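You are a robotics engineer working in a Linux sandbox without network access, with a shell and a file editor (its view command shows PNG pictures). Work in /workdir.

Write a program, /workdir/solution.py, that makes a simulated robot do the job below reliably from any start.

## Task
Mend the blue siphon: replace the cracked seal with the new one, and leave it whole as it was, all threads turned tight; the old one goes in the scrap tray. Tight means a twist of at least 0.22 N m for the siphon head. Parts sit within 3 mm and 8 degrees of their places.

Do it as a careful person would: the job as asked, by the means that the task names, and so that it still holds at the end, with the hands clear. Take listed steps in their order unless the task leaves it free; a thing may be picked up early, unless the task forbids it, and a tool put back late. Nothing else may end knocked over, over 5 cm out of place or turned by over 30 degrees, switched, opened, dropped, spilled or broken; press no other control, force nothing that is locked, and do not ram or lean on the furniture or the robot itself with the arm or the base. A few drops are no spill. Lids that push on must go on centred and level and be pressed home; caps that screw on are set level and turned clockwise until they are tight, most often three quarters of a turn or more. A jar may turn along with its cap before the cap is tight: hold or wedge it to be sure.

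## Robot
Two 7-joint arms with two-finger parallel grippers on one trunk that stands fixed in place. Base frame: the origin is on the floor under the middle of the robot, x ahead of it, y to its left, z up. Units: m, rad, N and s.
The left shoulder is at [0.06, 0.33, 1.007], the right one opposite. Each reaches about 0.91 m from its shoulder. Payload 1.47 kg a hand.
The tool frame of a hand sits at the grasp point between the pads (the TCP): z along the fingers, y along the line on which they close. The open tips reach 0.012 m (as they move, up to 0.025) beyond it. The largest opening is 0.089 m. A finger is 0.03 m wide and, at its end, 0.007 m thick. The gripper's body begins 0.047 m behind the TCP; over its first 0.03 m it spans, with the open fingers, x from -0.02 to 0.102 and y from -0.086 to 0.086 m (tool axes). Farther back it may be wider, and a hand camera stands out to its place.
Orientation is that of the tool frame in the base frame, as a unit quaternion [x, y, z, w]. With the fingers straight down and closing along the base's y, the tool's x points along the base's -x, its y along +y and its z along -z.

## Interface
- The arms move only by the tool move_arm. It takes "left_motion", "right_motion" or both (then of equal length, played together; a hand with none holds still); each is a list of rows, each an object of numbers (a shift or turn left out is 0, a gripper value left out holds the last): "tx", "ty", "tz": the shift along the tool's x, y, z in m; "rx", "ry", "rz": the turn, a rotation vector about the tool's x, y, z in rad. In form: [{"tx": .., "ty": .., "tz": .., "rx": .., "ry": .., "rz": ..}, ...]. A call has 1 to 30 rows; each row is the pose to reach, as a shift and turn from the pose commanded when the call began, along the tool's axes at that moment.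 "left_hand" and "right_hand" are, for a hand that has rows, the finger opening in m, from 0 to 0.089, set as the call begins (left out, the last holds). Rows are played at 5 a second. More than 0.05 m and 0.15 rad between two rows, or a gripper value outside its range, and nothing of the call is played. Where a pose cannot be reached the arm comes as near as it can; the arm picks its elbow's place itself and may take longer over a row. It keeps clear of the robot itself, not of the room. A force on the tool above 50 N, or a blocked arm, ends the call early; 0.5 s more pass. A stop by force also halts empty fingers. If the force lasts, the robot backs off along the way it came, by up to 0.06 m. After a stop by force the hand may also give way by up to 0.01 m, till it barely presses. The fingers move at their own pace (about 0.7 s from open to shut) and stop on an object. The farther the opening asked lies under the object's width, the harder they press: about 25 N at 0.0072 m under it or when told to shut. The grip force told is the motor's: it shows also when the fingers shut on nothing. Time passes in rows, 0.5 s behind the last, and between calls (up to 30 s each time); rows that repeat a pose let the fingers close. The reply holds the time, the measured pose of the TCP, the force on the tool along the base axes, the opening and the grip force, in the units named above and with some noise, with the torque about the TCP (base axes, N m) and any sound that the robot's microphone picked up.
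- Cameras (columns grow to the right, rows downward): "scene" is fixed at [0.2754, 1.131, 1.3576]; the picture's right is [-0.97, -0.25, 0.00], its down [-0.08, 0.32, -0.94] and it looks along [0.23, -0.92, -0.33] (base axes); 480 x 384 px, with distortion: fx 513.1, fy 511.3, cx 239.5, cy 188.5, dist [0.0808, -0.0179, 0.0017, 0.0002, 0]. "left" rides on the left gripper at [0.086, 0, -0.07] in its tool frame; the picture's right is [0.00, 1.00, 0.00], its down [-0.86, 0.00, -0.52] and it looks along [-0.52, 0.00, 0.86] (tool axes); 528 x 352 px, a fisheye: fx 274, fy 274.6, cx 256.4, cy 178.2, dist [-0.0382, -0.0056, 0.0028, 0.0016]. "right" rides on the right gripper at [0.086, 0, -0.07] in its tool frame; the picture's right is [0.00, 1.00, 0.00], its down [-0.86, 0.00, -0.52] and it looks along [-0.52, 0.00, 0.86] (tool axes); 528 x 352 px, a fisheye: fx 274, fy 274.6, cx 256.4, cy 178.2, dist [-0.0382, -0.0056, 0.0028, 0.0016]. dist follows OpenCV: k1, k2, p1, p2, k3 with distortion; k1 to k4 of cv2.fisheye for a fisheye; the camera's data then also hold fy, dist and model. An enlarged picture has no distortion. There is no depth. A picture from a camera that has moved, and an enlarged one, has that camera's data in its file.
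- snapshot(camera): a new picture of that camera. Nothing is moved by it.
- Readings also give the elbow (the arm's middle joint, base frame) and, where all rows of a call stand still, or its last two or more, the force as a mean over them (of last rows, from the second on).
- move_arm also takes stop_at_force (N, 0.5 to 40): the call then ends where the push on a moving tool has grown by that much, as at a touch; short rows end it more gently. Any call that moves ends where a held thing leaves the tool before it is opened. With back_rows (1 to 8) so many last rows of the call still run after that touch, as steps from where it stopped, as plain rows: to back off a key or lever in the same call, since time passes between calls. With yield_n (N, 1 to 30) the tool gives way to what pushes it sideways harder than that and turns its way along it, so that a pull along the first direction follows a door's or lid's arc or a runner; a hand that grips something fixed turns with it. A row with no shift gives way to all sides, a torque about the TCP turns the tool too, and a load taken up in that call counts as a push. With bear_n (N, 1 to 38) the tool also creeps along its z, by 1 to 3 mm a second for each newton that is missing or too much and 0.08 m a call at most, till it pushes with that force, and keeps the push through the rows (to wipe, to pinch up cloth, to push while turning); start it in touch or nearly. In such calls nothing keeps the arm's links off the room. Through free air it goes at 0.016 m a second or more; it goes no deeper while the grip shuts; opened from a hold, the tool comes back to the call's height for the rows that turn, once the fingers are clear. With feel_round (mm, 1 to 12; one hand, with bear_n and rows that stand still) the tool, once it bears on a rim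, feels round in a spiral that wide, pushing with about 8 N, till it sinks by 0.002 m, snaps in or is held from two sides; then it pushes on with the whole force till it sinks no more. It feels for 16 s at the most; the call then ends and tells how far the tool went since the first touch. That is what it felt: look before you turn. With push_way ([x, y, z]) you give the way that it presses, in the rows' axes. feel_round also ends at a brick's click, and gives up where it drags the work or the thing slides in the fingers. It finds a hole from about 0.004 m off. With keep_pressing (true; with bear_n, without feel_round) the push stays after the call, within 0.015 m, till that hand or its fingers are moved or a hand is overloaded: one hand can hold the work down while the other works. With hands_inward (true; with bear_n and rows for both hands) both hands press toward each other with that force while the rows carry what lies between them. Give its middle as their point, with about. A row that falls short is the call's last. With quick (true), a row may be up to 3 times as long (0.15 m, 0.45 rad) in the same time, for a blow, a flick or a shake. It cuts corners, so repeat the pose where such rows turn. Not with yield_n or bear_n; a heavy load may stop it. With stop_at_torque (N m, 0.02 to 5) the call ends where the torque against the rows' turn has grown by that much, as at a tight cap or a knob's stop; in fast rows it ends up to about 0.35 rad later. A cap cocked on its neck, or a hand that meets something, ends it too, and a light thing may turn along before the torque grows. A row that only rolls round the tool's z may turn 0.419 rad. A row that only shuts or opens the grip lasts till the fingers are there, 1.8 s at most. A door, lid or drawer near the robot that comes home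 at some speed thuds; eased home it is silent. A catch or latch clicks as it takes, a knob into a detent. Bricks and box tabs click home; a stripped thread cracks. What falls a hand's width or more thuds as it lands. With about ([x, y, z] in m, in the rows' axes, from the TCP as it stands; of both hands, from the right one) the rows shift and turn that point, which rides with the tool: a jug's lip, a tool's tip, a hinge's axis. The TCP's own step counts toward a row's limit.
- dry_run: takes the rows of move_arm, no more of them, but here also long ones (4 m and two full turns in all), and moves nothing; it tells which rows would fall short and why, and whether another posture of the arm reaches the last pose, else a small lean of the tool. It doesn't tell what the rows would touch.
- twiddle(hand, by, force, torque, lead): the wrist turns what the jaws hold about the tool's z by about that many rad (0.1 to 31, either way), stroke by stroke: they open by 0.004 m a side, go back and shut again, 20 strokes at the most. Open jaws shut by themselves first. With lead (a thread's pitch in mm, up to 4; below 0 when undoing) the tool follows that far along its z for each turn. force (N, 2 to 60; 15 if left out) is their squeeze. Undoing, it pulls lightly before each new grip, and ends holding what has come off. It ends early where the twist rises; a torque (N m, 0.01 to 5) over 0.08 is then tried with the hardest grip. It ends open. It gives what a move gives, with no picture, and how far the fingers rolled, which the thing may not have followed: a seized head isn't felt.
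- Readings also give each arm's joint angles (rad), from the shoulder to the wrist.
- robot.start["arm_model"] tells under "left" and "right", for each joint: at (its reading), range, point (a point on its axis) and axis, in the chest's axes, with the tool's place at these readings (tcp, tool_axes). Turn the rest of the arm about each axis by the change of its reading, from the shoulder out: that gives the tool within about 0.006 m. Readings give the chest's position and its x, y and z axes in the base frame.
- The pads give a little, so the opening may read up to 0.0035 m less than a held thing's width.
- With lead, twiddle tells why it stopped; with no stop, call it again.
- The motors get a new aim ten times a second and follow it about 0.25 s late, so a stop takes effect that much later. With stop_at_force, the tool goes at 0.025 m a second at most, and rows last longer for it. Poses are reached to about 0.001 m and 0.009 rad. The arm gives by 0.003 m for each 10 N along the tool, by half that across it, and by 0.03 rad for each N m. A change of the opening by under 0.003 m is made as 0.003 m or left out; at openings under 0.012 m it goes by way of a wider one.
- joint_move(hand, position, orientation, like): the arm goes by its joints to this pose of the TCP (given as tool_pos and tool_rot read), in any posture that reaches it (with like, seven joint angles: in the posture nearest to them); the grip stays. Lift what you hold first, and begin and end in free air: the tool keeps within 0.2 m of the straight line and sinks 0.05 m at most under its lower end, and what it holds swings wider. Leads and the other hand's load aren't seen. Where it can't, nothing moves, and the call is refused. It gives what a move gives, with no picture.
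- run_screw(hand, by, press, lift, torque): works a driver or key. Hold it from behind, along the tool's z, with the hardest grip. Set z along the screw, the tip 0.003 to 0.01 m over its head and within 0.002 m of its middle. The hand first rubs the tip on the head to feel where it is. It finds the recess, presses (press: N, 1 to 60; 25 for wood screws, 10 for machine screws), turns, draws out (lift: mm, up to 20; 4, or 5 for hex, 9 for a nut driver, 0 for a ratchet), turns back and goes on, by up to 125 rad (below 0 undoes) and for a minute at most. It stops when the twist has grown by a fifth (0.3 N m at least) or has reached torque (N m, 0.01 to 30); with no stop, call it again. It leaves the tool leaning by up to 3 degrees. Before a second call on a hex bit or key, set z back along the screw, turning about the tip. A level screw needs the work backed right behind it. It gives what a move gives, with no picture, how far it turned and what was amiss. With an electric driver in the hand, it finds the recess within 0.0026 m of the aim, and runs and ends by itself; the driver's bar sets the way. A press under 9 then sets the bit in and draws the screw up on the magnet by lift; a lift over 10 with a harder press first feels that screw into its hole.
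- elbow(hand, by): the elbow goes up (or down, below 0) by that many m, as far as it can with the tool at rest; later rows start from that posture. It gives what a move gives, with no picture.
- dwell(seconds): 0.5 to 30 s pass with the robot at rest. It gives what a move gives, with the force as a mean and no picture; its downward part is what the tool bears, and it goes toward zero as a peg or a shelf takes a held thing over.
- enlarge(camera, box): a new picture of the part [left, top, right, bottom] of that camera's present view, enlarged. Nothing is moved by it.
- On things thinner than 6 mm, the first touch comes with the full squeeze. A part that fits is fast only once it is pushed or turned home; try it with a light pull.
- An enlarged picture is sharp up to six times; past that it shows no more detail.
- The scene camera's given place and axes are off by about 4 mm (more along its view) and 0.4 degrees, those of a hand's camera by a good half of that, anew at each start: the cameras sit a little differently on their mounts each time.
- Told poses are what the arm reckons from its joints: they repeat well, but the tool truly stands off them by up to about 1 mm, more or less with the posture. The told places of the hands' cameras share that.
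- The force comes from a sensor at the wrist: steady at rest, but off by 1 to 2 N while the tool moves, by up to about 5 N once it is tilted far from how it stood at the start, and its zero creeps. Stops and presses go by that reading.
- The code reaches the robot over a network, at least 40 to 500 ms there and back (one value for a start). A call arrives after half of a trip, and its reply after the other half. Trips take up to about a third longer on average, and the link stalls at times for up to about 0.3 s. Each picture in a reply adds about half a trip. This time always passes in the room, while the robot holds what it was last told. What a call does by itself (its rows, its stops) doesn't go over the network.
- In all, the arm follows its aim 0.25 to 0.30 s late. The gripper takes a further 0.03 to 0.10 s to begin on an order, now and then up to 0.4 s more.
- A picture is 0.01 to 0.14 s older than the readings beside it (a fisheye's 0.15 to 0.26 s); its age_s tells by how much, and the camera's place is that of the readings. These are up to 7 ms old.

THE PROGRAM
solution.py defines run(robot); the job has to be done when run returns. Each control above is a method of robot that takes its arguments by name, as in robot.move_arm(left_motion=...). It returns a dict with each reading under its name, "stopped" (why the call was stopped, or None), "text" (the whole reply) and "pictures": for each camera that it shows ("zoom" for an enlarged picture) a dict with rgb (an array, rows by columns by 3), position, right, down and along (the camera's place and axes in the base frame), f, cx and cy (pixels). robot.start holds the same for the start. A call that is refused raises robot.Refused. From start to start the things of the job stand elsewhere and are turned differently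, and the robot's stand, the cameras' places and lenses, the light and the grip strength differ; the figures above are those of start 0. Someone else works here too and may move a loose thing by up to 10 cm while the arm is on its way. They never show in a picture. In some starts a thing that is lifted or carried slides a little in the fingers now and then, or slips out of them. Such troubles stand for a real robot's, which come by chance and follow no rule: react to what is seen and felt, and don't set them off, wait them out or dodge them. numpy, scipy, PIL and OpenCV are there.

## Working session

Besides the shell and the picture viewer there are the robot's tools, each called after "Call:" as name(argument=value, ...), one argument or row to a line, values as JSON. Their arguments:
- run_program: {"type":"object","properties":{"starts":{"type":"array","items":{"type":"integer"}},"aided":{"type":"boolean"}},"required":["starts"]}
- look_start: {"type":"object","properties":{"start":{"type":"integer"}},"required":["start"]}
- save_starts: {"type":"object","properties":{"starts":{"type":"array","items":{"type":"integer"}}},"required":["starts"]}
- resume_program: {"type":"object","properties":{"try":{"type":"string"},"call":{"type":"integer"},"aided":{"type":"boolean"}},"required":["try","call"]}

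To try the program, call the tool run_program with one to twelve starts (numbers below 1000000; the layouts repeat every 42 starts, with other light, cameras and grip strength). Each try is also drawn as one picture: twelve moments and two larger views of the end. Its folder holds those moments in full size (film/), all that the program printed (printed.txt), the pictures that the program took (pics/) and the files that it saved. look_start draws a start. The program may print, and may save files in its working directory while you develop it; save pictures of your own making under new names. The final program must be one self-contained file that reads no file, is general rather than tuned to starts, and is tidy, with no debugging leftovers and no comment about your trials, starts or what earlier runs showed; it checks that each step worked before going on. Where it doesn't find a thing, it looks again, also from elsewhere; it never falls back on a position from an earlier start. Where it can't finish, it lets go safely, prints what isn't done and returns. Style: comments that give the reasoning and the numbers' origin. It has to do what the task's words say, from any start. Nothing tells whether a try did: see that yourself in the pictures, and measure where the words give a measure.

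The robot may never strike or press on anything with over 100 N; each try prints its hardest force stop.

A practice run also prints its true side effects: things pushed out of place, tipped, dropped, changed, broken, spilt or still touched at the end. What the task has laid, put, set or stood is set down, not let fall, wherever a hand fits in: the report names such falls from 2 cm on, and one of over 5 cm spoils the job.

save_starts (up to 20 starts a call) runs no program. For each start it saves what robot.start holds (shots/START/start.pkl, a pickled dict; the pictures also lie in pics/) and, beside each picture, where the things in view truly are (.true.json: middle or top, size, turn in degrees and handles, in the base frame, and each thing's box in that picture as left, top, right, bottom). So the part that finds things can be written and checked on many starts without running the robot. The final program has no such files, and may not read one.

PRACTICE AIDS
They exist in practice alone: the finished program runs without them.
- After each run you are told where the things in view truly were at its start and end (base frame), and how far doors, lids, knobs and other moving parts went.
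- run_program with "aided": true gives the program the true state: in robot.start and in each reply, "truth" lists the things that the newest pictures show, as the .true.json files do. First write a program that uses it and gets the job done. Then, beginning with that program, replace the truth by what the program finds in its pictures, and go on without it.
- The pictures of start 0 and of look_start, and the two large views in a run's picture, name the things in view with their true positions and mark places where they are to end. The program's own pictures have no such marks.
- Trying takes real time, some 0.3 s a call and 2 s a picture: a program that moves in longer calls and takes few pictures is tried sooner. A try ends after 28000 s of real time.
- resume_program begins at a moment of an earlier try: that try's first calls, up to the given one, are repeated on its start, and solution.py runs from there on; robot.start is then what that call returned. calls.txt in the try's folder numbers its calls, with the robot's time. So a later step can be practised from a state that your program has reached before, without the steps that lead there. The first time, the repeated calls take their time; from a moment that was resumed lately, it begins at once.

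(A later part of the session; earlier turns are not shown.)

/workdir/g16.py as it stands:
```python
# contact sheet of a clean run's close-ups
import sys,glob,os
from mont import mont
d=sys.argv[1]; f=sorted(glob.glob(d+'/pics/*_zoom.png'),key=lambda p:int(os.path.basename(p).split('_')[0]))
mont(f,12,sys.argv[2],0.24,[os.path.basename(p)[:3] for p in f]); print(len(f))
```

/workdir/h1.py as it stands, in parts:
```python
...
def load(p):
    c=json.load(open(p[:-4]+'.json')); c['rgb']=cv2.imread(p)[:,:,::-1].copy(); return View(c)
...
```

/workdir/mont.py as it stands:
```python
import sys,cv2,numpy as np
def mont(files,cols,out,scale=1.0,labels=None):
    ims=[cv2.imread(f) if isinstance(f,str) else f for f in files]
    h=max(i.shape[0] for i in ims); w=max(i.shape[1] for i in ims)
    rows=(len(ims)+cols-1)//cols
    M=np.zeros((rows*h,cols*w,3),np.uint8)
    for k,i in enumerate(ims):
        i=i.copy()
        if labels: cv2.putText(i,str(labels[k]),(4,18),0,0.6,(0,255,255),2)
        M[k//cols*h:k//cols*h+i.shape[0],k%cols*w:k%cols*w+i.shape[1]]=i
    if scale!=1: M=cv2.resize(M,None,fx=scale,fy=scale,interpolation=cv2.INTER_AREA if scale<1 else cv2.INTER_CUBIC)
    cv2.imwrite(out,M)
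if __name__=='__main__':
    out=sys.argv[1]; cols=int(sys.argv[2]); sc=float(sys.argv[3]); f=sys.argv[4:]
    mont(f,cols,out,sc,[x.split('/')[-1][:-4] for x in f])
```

```bash
cd /workdir; python3 g16.py runs/082_start232 m1.png; python3 g16.py runs/082_start231 m2.png; python3 g16.py runs/082_start223 m3.png; python3 g16.py runs/082_start227 m4.png; python3 - <<'E'
from PIL import Image
a=Image.open('m1.png'); a=a.crop((0,0,a.width,min(a.height,385)))
ims=[a]+[Image.open(f'm{i}.png') for i in (2,3,4)]
s=Image.new('RGB',(max(i.width for i in ims),sum(i.height+12 for i in ims)),'white'); y=0
for i in ims: s.paste(i,(0,y)); y+=i.height+12
s.save('m5.png')
E
sed -n 200,260p runs/082_start232/calls.txt | paste - - - - ; echo; tail -95 runs/082_start231/calls.txt | paste - - - - -
```

```text
98
37
39
60
200 348.1 s dwell	201 348.1 s enlarge	202 349.4 s move_arm	203 350.8 s move_arm
204 352.2 s move_arm	205 353.8 s move_arm	206 357.1 s move_arm	207 359.1 s move_arm
208 360.6 s move_arm	209 362.0 s move_arm	210 363.4 s dwell	211 363.4 s enlarge
212 364.9 s move_arm	213 366.3 s dwell	214 366.4 s enlarge	215 368.2 s move_arm
216 369.8 s move_arm	217 371.2 s dwell	218 371.3 s enlarge	219 373.0 s move_arm
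220 374.3 s dwell	221 374.4 s enlarge	222 376.1 s move_arm	223 377.6 s move_arm
224 379.4 s move_arm	225 381.0 s move_arm	226 382.4 s move_arm	227 384.4 s move_arm
228 386.4 s move_arm	229 387.8 s dwell	230 387.9 s enlarge	231 388.7 s move_arm
232 389.9 s move_arm	233 391.3 s move_arm	234 392.9 s move_arm	235 396.3 s move_arm
236 397.9 s move_arm	237 399.5 s move_arm	238 400.6 s move_arm	239 402.0 s dwell
240 402.1 s enlarge	241 404.0 s move_arm	242 406.6 s move_arm	243 408.2 s move_arm
244 409.6 s dwell	245 409.6 s enlarge	246 411.3 s move_arm	247 412.7 s dwell
248 412.7 s enlarge	249 414.4 s move_arm	250 416.0 s move_arm	251 417.6 s move_arm
252 419.2 s move_arm	253 420.6 s move_arm	254 422.4 s move_arm	255 424.0 s move_arm
256 425.6 s move_arm	257 427.0 s dwell	258 427.1 s enlarge	259 430.4 s move_arm
260 431.8 s dwell			

256 464.5 s move_arm	257 466.0 s dwell	258 466.2 s enlarge	259 468.9 s move_arm	260 470.6 s move_arm
261 472.3 s move_arm	262 474.2 s move_arm	263 475.7 s move_arm	264 478.9 s move_arm	265 480.6 s move_arm
266 482.1 s dwell	267 482.3 s enlarge	268 485.8 s move_arm	269 488.2 s move_arm	270 489.1 s move_arm
271 490.6 s dwell	272 490.8 s enlarge	273 492.1 s move_arm	274 495.8 s move_arm	275 497.7 s move_arm
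276 498.7 s move_arm	277 500.2 s dwell	278 500.4 s enlarge	279 502.1 s dwell	280 502.2 s snapshot
281 503.5 s move_arm	282 504.8 s move_arm	283 507.4 s move_arm	284 509.1 s move_arm	285 511.5 s move_arm
286 515.8 s move_arm	287 517.4 s move_arm	288 518.7 s move_arm	289 521.1 s move_arm	290 525.4 s move_arm
291 529.5 s move_arm	292 532.1 s move_arm	293 533.7 s move_arm	294 534.7 s move_arm	295 537.8 s move_arm
296 540.7 s move_arm	297 543.4 s move_arm	298 545.3 s move_arm	299 547.2 s move_arm	300 550.4 s move_arm
301 553.3 s move_arm	302 555.5 s move_arm	303 557.2 s move_arm	304 558.2 s move_arm	305 561.5 s move_arm
306 564.4 s move_arm	307 566.9 s move_arm	308 568.7 s move_arm	309 570.6 s move_arm	310 573.8 s move_arm
311 576.7 s move_arm	312 579.5 s move_arm	313 580.8 s move_arm	314 581.8 s move_arm	315 585.1 s move_arm
316 588.1 s move_arm	317 590.5 s move_arm	318 593.0 s move_arm	319 595.0 s move_arm	320 598.1 s move_arm
321 601.1 s move_arm	322 603.9 s move_arm	323 605.4 s move_arm	324 606.4 s move_arm	325 609.6 s move_arm
326 612.7 s move_arm	327 615.0 s move_arm	328 616.8 s move_arm	329 618.7 s move_arm	330 621.9 s move_arm
331 624.9 s move_arm	332 627.5 s move_arm	333 629.1 s move_arm	334 630.0 s move_arm	335 633.1 s move_arm
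336 636.2 s move_arm	337 638.7 s move_arm	338 640.5 s move_arm	339 642.4 s move_arm	340 643.9 s move_arm
341 645.3 s move_arm	342 646.4 s move_arm	343 648.4 s move_arm	344 649.9 s move_arm	345 651.9 s move_arm
346 653.8 s move_arm	347 656.1 s move_arm	348 659.2 s move_arm	349 662.8 s move_arm	350 666.1 s move_arm
```

View /workdir/m5.png

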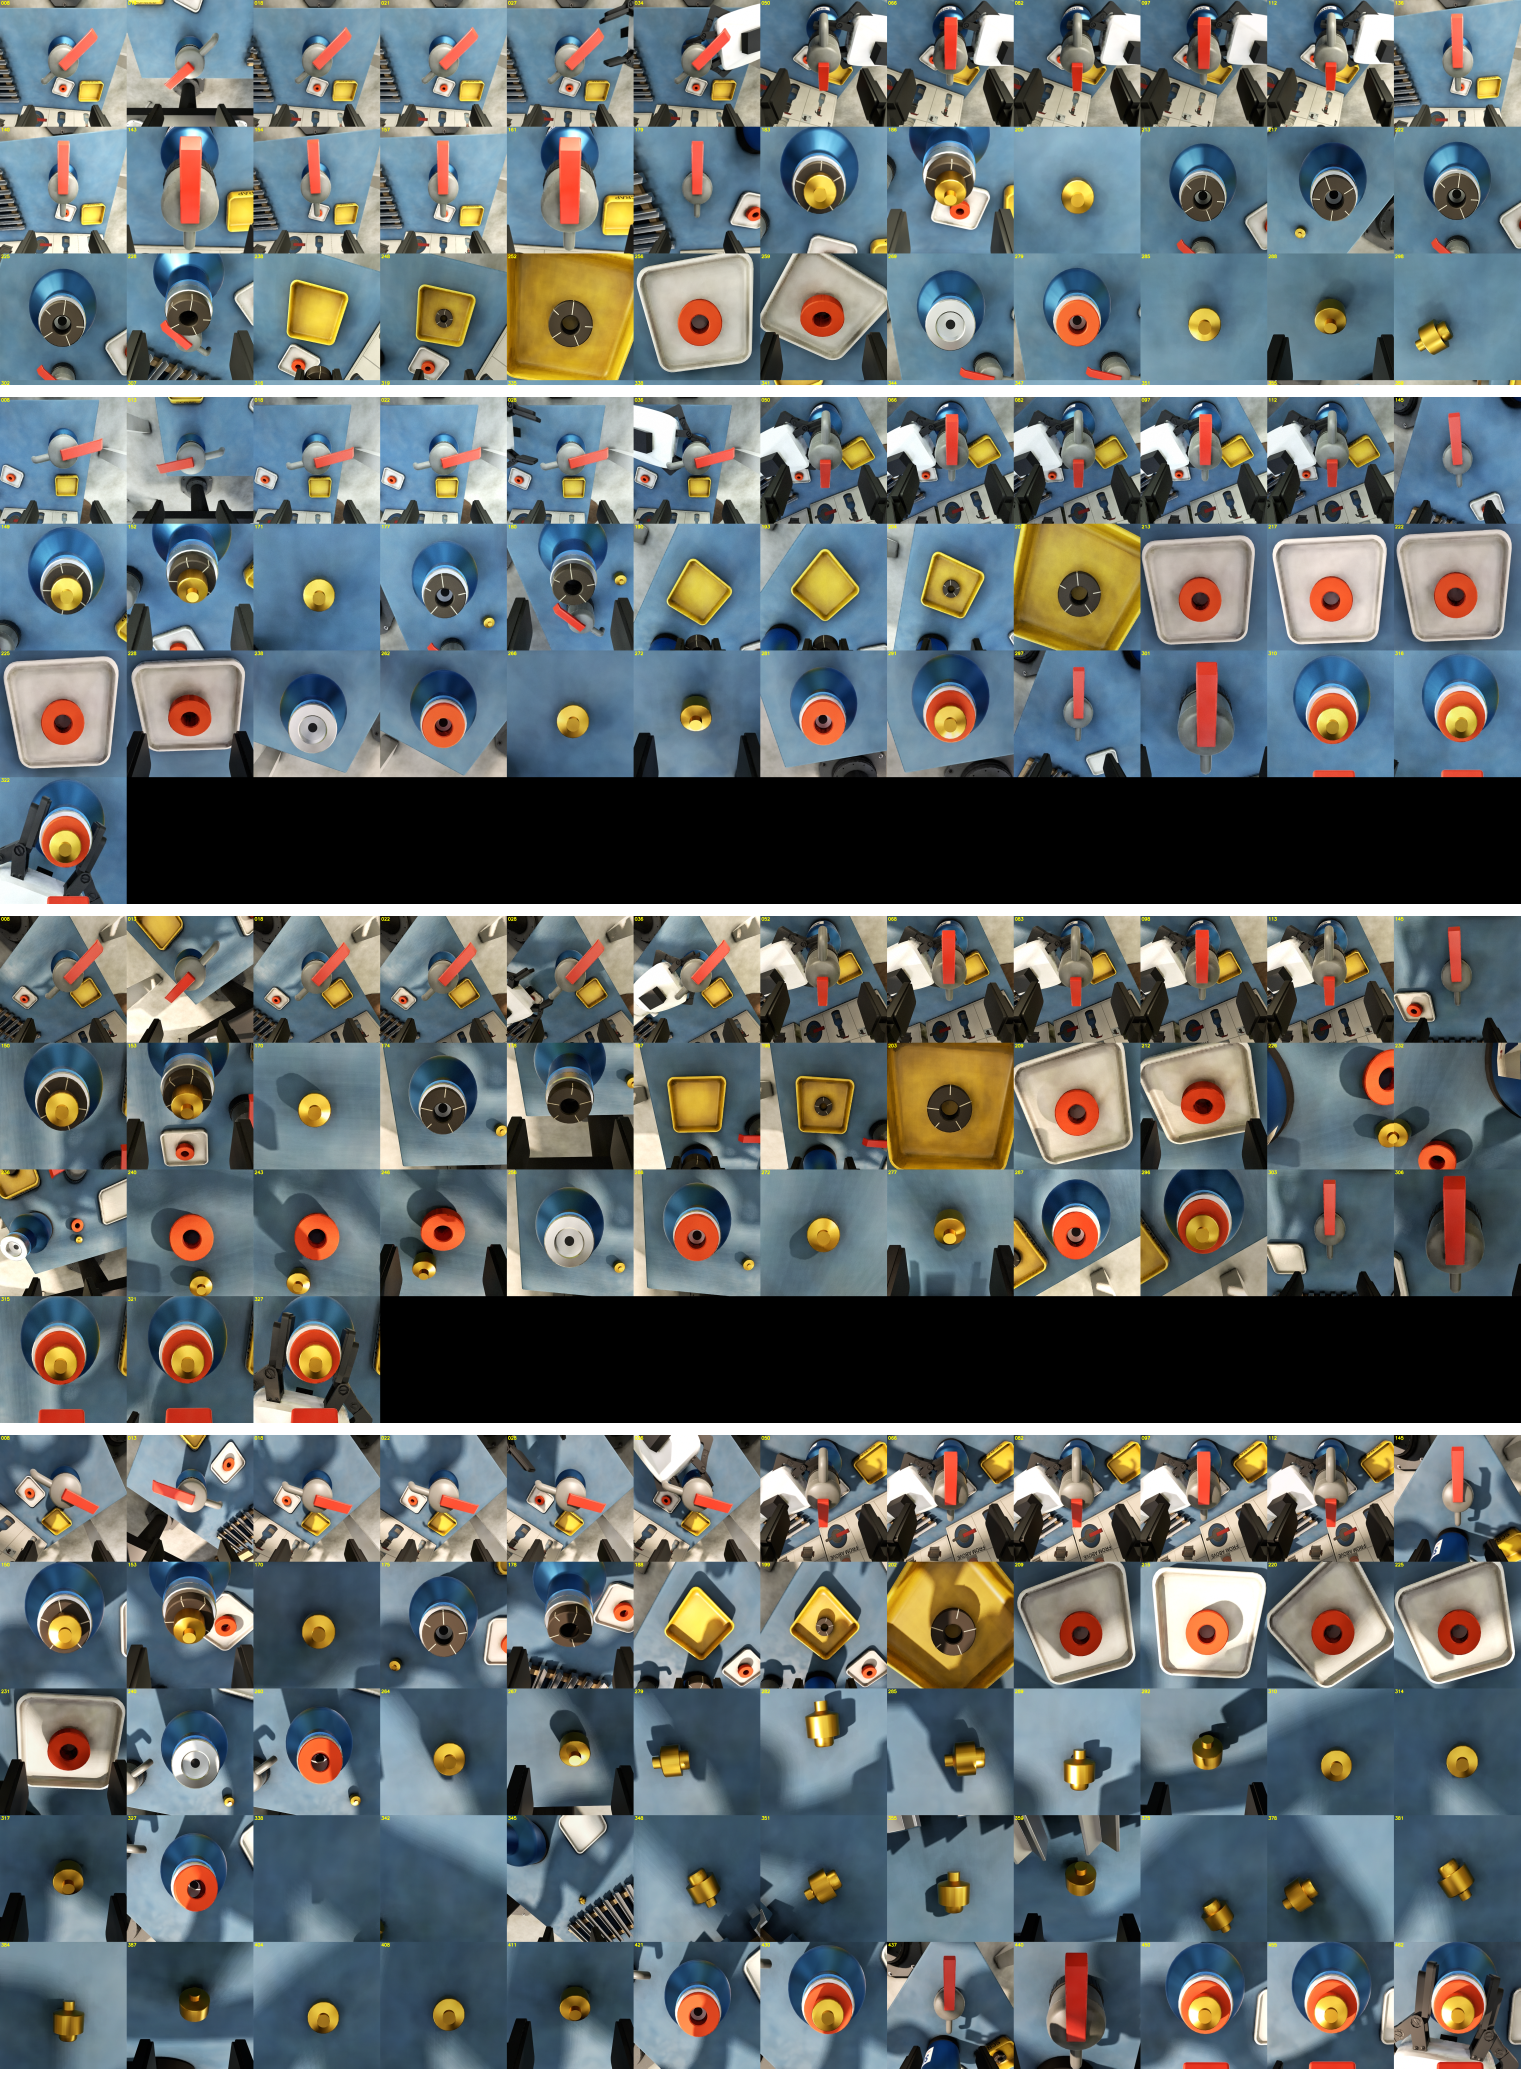

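```bash
cd /workdir; python3 - <<'E'
from PIL import Image, ImageDraw
import glob, os, json
fs=[f for f in sorted(glob.glob('runs/082_start232/pics/*_zoom.png')) if 284<=int(os.path.basename(f)[:3])<=372][:20]
s=Image.new('RGB',(1500,1200))
for i,f in enumerate(fs):
    im=Image.open(f).convert('RGB').resize((300,300)); ImageDraw.Draw(im).text((3,3),os.path.basename(f)[:3],fill='yellow'); s.paste(im,(300*(i%5),300*(i//5)))
    print(os.path.basename(f)[:3], json.load(open(f[:-3]+'json'))['position'], end='; ')
s.save('m1.png')
E
echo; sed -n 256,312p runs/082_start232/calls.txt | paste - - - - -
```

```text
285 [0.5416, 0.1082, 0.8926]; 288 [0.5531, 0.1722, 0.8833]; 298 [0.5422, 0.1083, 0.8928]; 302 [0.5258, 0.0691, 0.8936]; 307 [0.5117, 0.1355, 0.8853]; 316 [0.4655, 0.126, 0.8859]; 319 [0.4071, 0.1805, 0.838]; 335 [0.5416, 0.0873, 0.8934]; 338 [0.5043, 0.0662, 0.8933]; 341 [0.5785, 0.0749, 1.058]; 344 [0.4687, 0.0923, 0.8941]; 347 [0.4479, 0.1309, 0.8935]; 351 [0.449, 0.091, 0.8912]; 355 [0.4479, 0.1159, 1.0581]; 359 [0.5122, 0.2763, 1.0659]; 362 [0.6919, 0.0953, 1.0656]; 365 [0.7348, 0.0656, 0.8973]; 369 [0.7344, 0.0642, 0.8976]; 372 [0.7336, 0.1468, 0.8958]; 
256 425.6 s move_arm	257 427.0 s dwell	258 427.1 s enlarge	259 430.4 s move_arm	260 431.8 s dwell
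261 431.9 s enlarge	262 433.1 s move_arm	263 436.7 s move_arm	264 437.5 s move_arm	265 438.9 s dwell
266 439.0 s enlarge	267 440.5 s move_arm	268 443.7 s move_arm	269 445.3 s move_arm	270 449.6 s move_arm
271 453.6 s move_arm	272 454.9 s move_arm	273 456.3 s dwell	274 456.4 s enlarge	275 458.3 s move_arm
276 459.7 s dwell	277 459.8 s enlarge	278 461.4 s move_arm	279 463.0 s move_arm	280 464.8 s move_arm
281 466.4 s move_arm	282 467.8 s move_arm	283 470.6 s move_arm	284 473.4 s move_arm	285 475.0 s move_arm
286 475.9 s move_arm	287 477.8 s move_arm	288 479.6 s move_arm	289 481.3 s move_arm	290 482.7 s move_arm
291 484.0 s dwell	292 484.1 s enlarge	293 487.4 s move_arm	294 488.8 s dwell	295 488.9 s enlarge
296 492.1 s move_arm	297 493.5 s dwell	298 493.6 s enlarge	299 496.1 s move_arm	300 497.5 s dwell
301 497.6 s enlarge	302 501.1 s move_arm	303 502.5 s dwell	304 502.6 s enlarge	305 506.0 s move_arm
306 507.4 s dwell	307 507.5 s enlarge	308 510.8 s move_arm	309 513.6 s move_arm	310 514.9 s dwell
311 515.0 s enlarge	312 518.7 s move_arm			
```

View /workdir/m1.png

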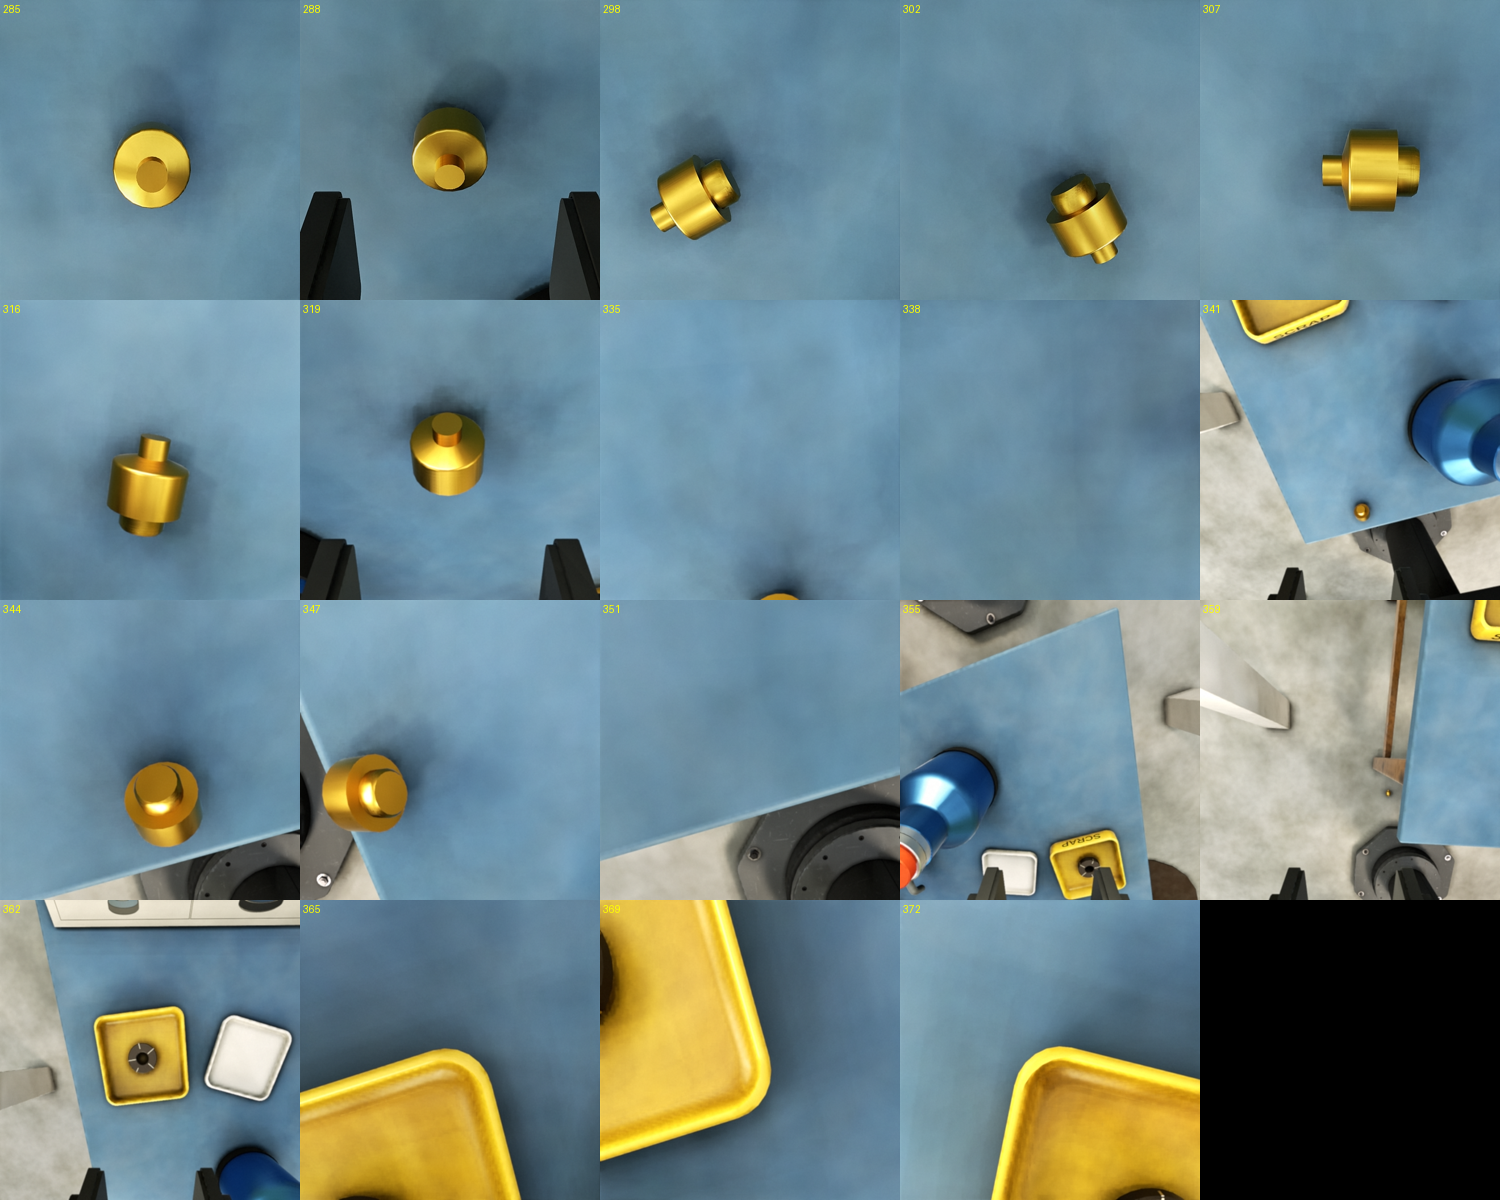

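Call:
run_program(
  starts=[235,236,237,238,239,240,241,242,243,244,245,246],
)

```text
start 235: the program ran to its end; ended at 594 s after 330 calls; force stops 0; side effects: none; picture: runs/083_start235/film.png
truly, at the start (base frame, m): siphon flask middle [0.597, 0.014, 0.829], turned -92.0 degrees; new seal middle [0.572, -0.101, 0.753], turned -98.0 degrees; siphon head middle [0.597, 0.013, 0.938], turned -92.0 degrees; scrap top [0.74, 0.155, 0.744], turned -90.0 degrees
truly, at the end (base frame, m): siphon flask middle [0.598, 0.013, 0.829], turned -92.0 degrees; new seal middle [0.598, 0.013, 0.92], turned -110.0 degrees; brass valve middle [0.598, 0.013, 0.936], turned -102.0 degrees; siphon head middle [0.598, 0.013, 0.938], turned -93.0 degrees; cracked seal middle [0.74, 0.155, 0.753], turned -105.0 degrees; scrap top [0.74, 0.155, 0.744], turned -90.0 degrees
The siphon is mended.

start 236: the program ran to its end; ended at 641 s after 321 calls; force stops 0; side effects: none; picture: runs/083_start236/film.png
truly, at the start (base frame, m): siphon flask middle [0.684, -0.105, 0.829], turned -85.0 degrees; new seal middle [0.515, -0.211, 0.753], turned -91.0 degrees; siphon head middle [0.684, -0.105, 0.938], turned -85.0 degrees; scrap top [0.508, -0.056, 0.744], turned 153.0 degrees
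truly, at the end (base frame, m): siphon flask middle [0.684, -0.104, 0.829], turned -84.0 degrees; new seal middle [0.684, -0.104, 0.92], turned -100.0 degrees; brass valve middle [0.683, -0.105, 0.936], turned 16.0 degrees; siphon head middle [0.684, -0.105, 0.938], turned -85.0 degrees; cracked seal middle [0.507, -0.056, 0.753], turned -83.0 degrees; scrap top [0.508, -0.056, 0.744], turned 153.0 degrees; grate bar middle [0.484, -0.38, 0.757], turned 0.0 degrees; grate bar middle [0.52, -0.38, 0.757], turned 0.0 degrees
The siphon is mended.

start 237: the program ran to its end; ended at 613 s after 326 calls; force stops 1, the hardest at 50 N; side effects: none; picture: runs/083_start237/film.png
truly, at the start (base frame, m): siphon flask middle [0.607, -0.134, 0.829], turned -82.0 degrees; new seal middle [0.451, -0.266, 0.753], turned -105.0 degrees; siphon head middle [0.607, -0.134, 0.938], turned -82.0 degrees; scrap top [0.451, -0.103, 0.744], turned 93.0 degrees; spares dish middle [0.451, -0.266, 0.746], turned -105.0 degrees; grate bar middle [0.434, -0.43, 0.757], turned 0.0 degrees; grate bar middle [0.47, -0.43, 0.757], turned 0.0 degrees; grate bar middle [0.506, -0.43, 0.757], turned 0.0 degrees; grate bar middle [0.542, -0.43, 0.757], turned 0.0 degrees; scrap tray middle [0.451, -0.103, 0.754], turned 93.0 degrees
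truly, at the end (base frame, m): siphon flask middle [0.607, -0.134, 0.829], turned -83.0 degrees; new seal middle [0.607, -0.134, 0.92], turned -96.0 degrees; brass valve middle [0.607, -0.134, 0.936], turned -114.0 degrees; siphon head middle [0.607, -0.134, 0.938], turned -83.0 degrees; cracked seal middle [0.452, -0.103, 0.753], turned -83.0 degrees; scrap top [0.451, -0.103, 0.744], turned 93.0 degrees; grate bar middle [0.434, -0.43, 0.757], turned 0.0 degrees; grate bar middle [0.47, -0.43, 0.757], turned 0.0 degrees; grate bar middle [0.506, -0.43, 0.757], turned 0.0 degrees; spares dish middle [0.451, -0.266, 0.746], turned -105.0 degrees
The siphon is mended.

start 238: the program ran to its end; ended at 608 s after 330 calls; force stops 0; side effects: none; picture: runs/083_start238/film.png
truly, at the start (base frame, m): siphon flask middle [0.576, 0.06, 0.829], turned -121.0 degrees; new seal middle [0.541, -0.117, 0.753], turned -123.0 degrees; siphon head middle [0.576, 0.059, 0.938], turned -121.0 degrees; scrap top [0.74, 0.055, 0.744], turned -90.0 degrees
truly, at the end (base frame, m): siphon flask middle [0.575, 0.06, 0.829], turned -121.0 degrees; new seal middle [0.575, 0.059, 0.92], turned -133.0 degrees; brass valve middle [0.575, 0.06, 0.936], turned -161.0 degrees; siphon head middle [0.575, 0.059, 0.938], turned -120.0 degrees; cracked seal middle [0.739, 0.054, 0.753], turned -95.0 degrees; scrap top [0.741, 0.054, 0.744], turned -90.0 degrees
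The siphon is mended.

start 239: the program ran to its end; ended at 660 s after 324 calls; force stops 0; side effects: none; picture: runs/083_start239/film.png
truly, at the start (base frame, m): siphon flask middle [0.608, 0.083, 0.829], turned -112.0 degrees; new seal middle [0.672, -0.034, 0.753], turned -88.0 degrees; siphon head middle [0.608, 0.082, 0.938], turned -112.0 degrees; scrap top [0.74, 0.105, 0.744], turned -90.0 degrees
truly, at the end (base frame, m): siphon flask middle [0.608, 0.082, 0.829], turned -115.0 degrees; new seal middle [0.608, 0.082, 0.92], turned -99.0 degrees; brass valve middle [0.609, 0.082, 0.936], turned -95.0 degrees; siphon head middle [0.608, 0.082, 0.938], turned -114.0 degrees; cracked seal middle [0.739, 0.105, 0.753], turned -57.0 degrees; scrap top [0.74, 0.105, 0.744], turned -90.0 degrees
The siphon is mended.

start 240: the program ran to its end; ended at 621 s after 340 calls; force stops 0; side effects: none; picture: runs/083_start240/film.png
truly, at the start (base frame, m): siphon flask middle [0.515, -0.014, 0.829], turned -120.0 degrees; new seal middle [0.668, -0.062, 0.753], turned -78.0 degrees; siphon head middle [0.515, -0.015, 0.938], turned -120.0 degrees; scrap top [0.69, 0.105, 0.744], turned -90.0 degrees
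truly, at the end (base frame, m): siphon flask middle [0.514, -0.015, 0.829], turned -119.0 degrees; new seal middle [0.514, -0.014, 0.92], turned -74.0 degrees; brass valve middle [0.514, -0.014, 0.936], turned 131.0 degrees; siphon head middle [0.514, -0.015, 0.938], turned -118.0 degrees; cracked seal middle [0.69, 0.105, 0.753], turned -132.0 degrees; scrap top [0.69, 0.105, 0.744], turned -90.0 degrees; grate bar middle [0.484, -0.33, 0.757], turned 0.0 degrees; firebrick middle [0.478, -0.483, 0.751], turned 0.0 degrees
The siphon is mended.

start 241: the program ran to its end; ended at 638 s after 335 calls; force stops 0; side effects: none; picture: runs/083_start241/film.png
truly, at the start (base frame, m): siphon flask middle [0.547, 0.075, 0.829], turned -55.0 degrees; new seal middle [0.597, -0.15, 0.753], turned -85.0 degrees; siphon head middle [0.547, 0.075, 0.938], turned -55.0 degrees; scrap top [0.74, 0.105, 0.744], turned -90.0 degrees
truly, at the end (base frame, m): siphon flask middle [0.548, 0.075, 0.829], turned -58.0 degrees; new seal middle [0.548, 0.075, 0.92], turned -73.0 degrees; brass valve middle [0.548, 0.074, 0.936], turned -149.0 degrees; siphon head middle [0.548, 0.074, 0.938], turned -56.0 degrees; cracked seal middle [0.74, 0.104, 0.753], turned -36.0 degrees; scrap top [0.74, 0.105, 0.744], turned -90.0 degrees
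The siphon is mended.

start 242: the program ran to its end; ended at 1779 s after 874 calls; force stops 0; side effects: ss seal on the floor; picture: runs/083_start242/film.png
truly, at the start (base frame, m): siphon flask middle [0.48, -0.009, 0.829], turned -83.0 degrees; new seal middle [0.645, -0.03, 0.753], turned -110.0 degrees; siphon head middle [0.48, -0.01, 0.938], turned -83.0 degrees; scrap top [0.64, 0.105, 0.744], turned -90.0 degrees; scrap tray middle [0.64, 0.105, 0.754], turned -90.0 degrees; grate bar middle [0.434, -0.33, 0.757], turned 0.0 degrees; grate bar middle [0.47, -0.33, 0.757], turned 0.0 degrees
truly, at the end (base frame, m): siphon flask middle [0.48, -0.009, 0.829], turned -83.0 degrees; new seal middle [-0.941, 0.454, 0.016], turned 15.0 degrees; siphon head middle [0.48, -0.161, 0.775], turned -138.0 degrees; cracked seal middle [0.642, 0.106, 0.753], turned -80.0 degrees; scrap top [0.641, 0.106, 0.744], turned -90.0 degrees; grate bar middle [0.434, -0.33, 0.757], turned 0.0 degrees; firebrick middle [0.428, -0.483, 0.751], turned 0.0 degrees; grate bar middle [0.471, -0.33, 0.757], turned 0.0 degrees; grate bar middle [0.507, -0.33, 0.757], turned 0.0 degrees; firebrick middle [0.428, -0.569, 0.751], turned 0.0 degrees
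Stopped: the new seal is nowhere to be seen.
Not done: the new seal into the flask; the valve into the new seal; the head back on, tight.

start 243: the program ran to its end; ended at 650 s after 316 calls; force stops 0; side effects: none; picture: runs/083_start243/film.png
truly, at the start (base frame, m): siphon flask middle [0.5, -0.03, 0.829], turned -119.0 degrees; new seal middle [0.543, -0.209, 0.753], turned -63.0 degrees; siphon head middle [0.5, -0.031, 0.938], turned -119.0 degrees; scrap top [0.671, -0.05, 0.744], turned 178.0 degrees
truly, at the end (base frame, m): siphon flask middle [0.501, -0.03, 0.829], turned -119.0 degrees; new seal middle [0.501, -0.03, 0.92], turned -74.0 degrees; brass valve middle [0.501, -0.03, 0.936], turned -159.0 degrees; siphon head middle [0.501, -0.031, 0.938], turned -117.0 degrees; cracked seal middle [0.671, -0.05, 0.753], turned -119.0 degrees; scrap top [0.671, -0.05, 0.744], turned 178.0 degrees; grate bar middle [0.484, -0.38, 0.757], turned 0.0 degrees; grate bar middle [0.52, -0.38, 0.757], turned 0.0 degrees
The siphon is mended.

start 244: the program ran to its end; ended at 579 s after 319 calls; force stops 0; side effects: none; picture: runs/083_start244/film.png
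truly, at the start (base frame, m): siphon flask middle [0.484, -0.082, 0.829], turned -94.0 degrees; new seal middle [0.575, -0.206, 0.753], turned -98.0 degrees; siphon head middle [0.484, -0.083, 0.938], turned -94.0 degrees; scrap top [0.641, 0.004, 0.744], turned 42.0 degrees
truly, at the end (base frame, m): siphon flask middle [0.482, -0.082, 0.829], turned -95.0 degrees; new seal middle [0.482, -0.082, 0.92], turned -103.0 degrees; brass valve middle [0.481, -0.082, 0.936], turned -124.0 degrees; siphon head middle [0.482, -0.082, 0.938], turned -94.0 degrees; cracked seal middle [0.64, 0.005, 0.753], turned -95.0 degrees; scrap top [0.641, 0.004, 0.744], turned 42.0 degrees; grate bar middle [0.484, -0.38, 0.757], turned 0.0 degrees; grate bar middle [0.52, -0.38, 0.757], turned 0.0 degrees
The siphon is mended.

start 245: the program ran to its end; ended at 839 s after 448 calls; force stops 0; side effects: none; picture: runs/083_start245/film.png
truly, at the start (base frame, m): siphon flask middle [0.642, -0.077, 0.829], turned -122.0 degrees; new seal middle [0.666, -0.21, 0.753], turned -78.0 degrees; siphon head middle [0.642, -0.077, 0.938], turned -122.0 degrees; scrap top [0.74, 0.055, 0.744], turned -90.0 degrees
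truly, at the end (base frame, m): siphon flask middle [0.641, -0.078, 0.829], turned -120.0 degrees; new seal middle [0.64, -0.078, 0.92], turned -76.0 degrees; brass valve middle [0.64, -0.078, 0.936], turned 35.0 degrees; siphon head middle [0.64, -0.079, 0.938], turned -123.0 degrees; cracked seal middle [0.779, 0.059, 0.753], turned -94.0 degrees; scrap top [0.781, 0.059, 0.744], turned -82.0 degrees
The siphon is mended.

start 246: the program ran to its end; ended at 609 s after 324 calls; force stops 0; side effects: none; picture: runs/083_start246/film.png
truly, at the start (base frame, m): siphon flask middle [0.4, 0.14, 0.829], turned -56.0 degrees; new seal middle [0.489, 0.0, 0.753], turned -127.0 degrees; siphon head middle [0.401, 0.139, 0.938], turned -56.0 degrees; scrap top [0.59, 0.205, 0.744], turned -90.0 degrees; grate bar middle [0.384, -0.23, 0.757], turned 0.0 degrees; grate bar middle [0.42, -0.23, 0.757], turned 0.0 degrees; grate bar middle [0.456, -0.23, 0.757], turned 0.0 degrees; spares dish middle [0.489, 0.0, 0.746], turned -127.0 degrees; grate bar middle [0.492, -0.23, 0.757], turned 0.0 degrees
truly, at the end (base frame, m): siphon flask middle [0.403, 0.139, 0.829], turned -52.0 degrees; new seal middle [0.403, 0.139, 0.92], turned -131.0 degrees; brass valve middle [0.403, 0.139, 0.936], turned -152.0 degrees; siphon head middle [0.403, 0.139, 0.938], turned -54.0 degrees; cracked seal middle [0.591, 0.205, 0.753], turned -56.0 degrees; scrap top [0.59, 0.205, 0.744], turned -90.0 degrees; firebrick middle [0.378, -0.383, 0.751], turned 0.0 degrees; firebrick middle [0.378, -0.469, 0.751], turned 0.0 degrees; grate bar middle [0.384, -0.23, 0.757], turned 0.0 degrees; grate bar middle [0.42, -0.23, 0.757], turned 0.0 degrees
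The siphon is mended.
```

```bash
cd /workdir; cmp solution.py old/solution_clean_v7.py && echo same; timeout 25 python3 g16.py runs/083_start242 m1.png; timeout 15 python3 g16.py runs/083_start245 m2.png; python3 - <<'E'
from PIL import Image
a=Image.open('m1.png'); a=a.crop((0,127,a.width,min(a.height,890))); b=Image.open('m2.png')
s=Image.new('RGB',(a.width,a.height+b.height+12),'white'); s.paste(a,(0,0)); s.paste(b,(0,a.height+12)); s.save('m5.png')
E
```

```text
same
167
57
```

View /workdir/m5.png

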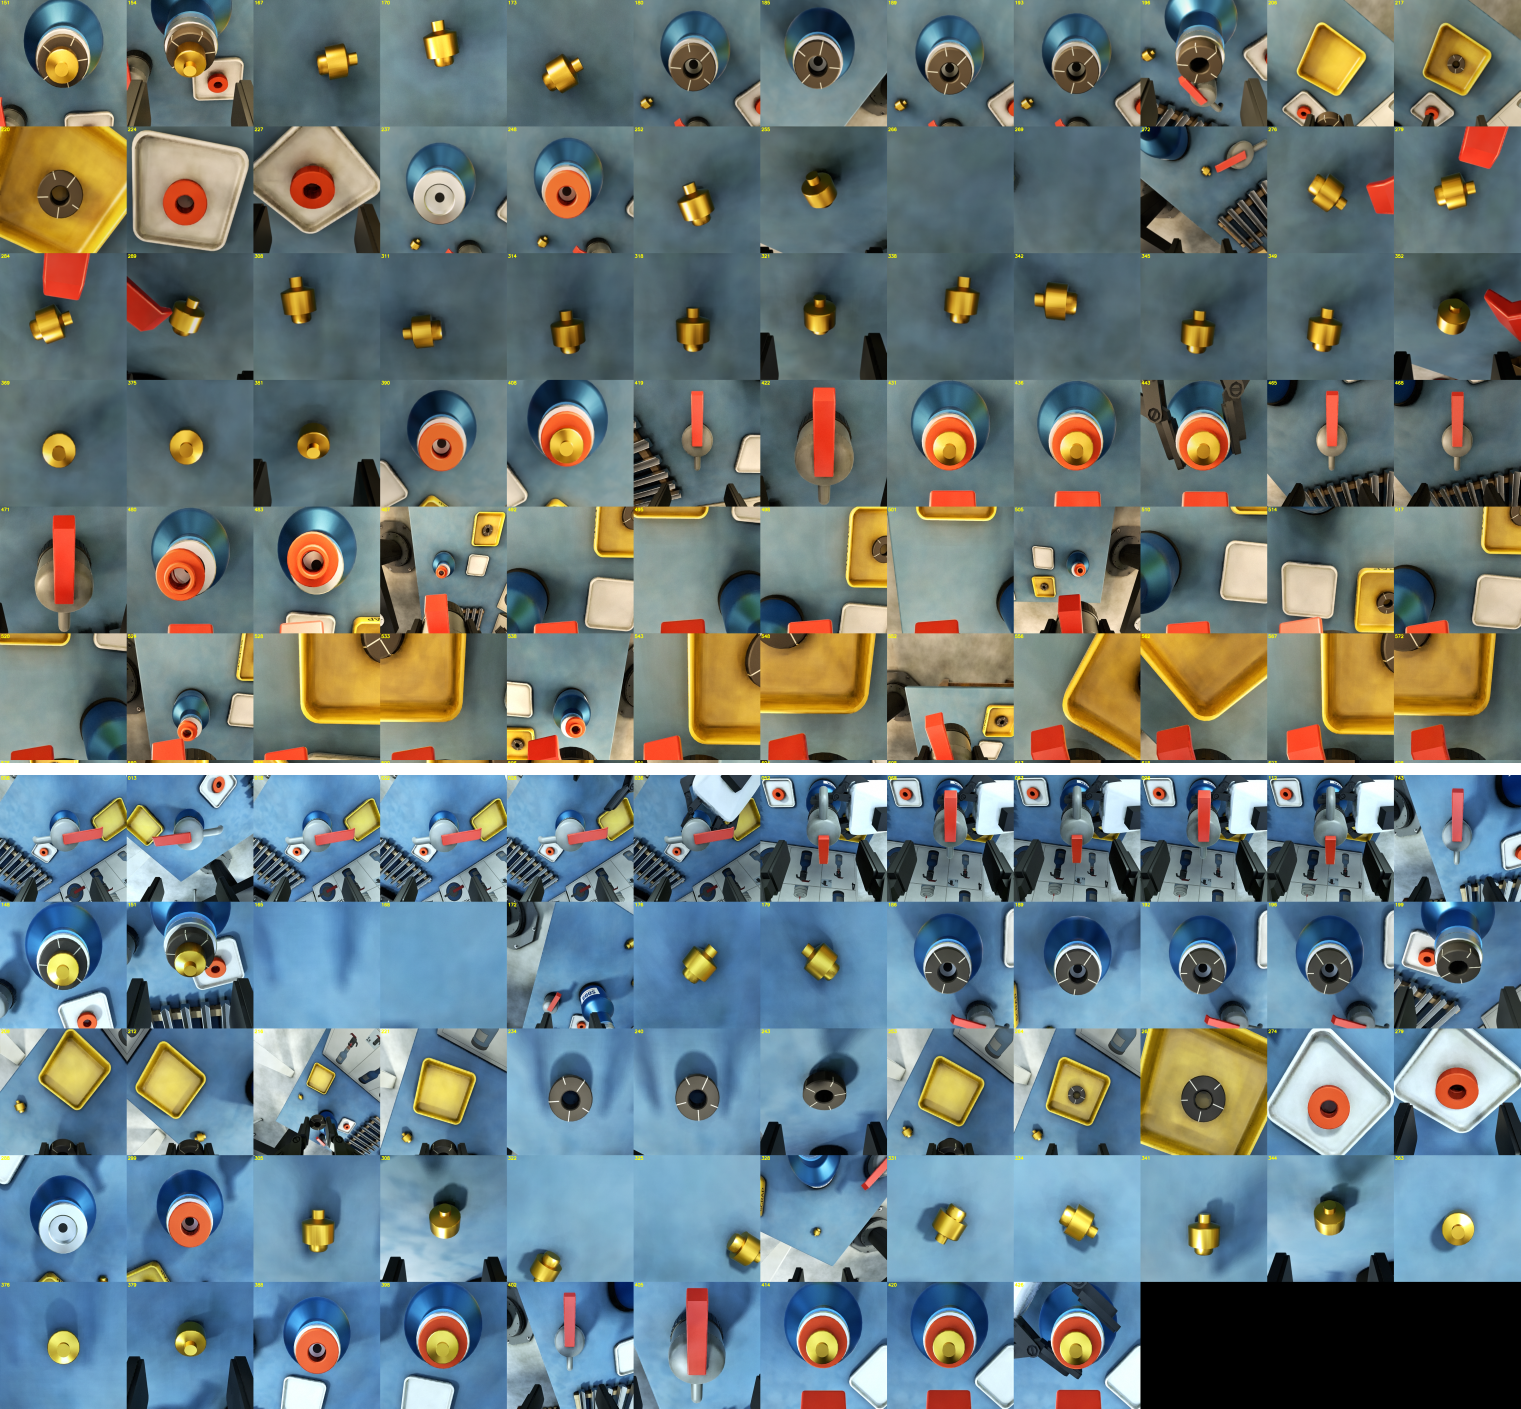

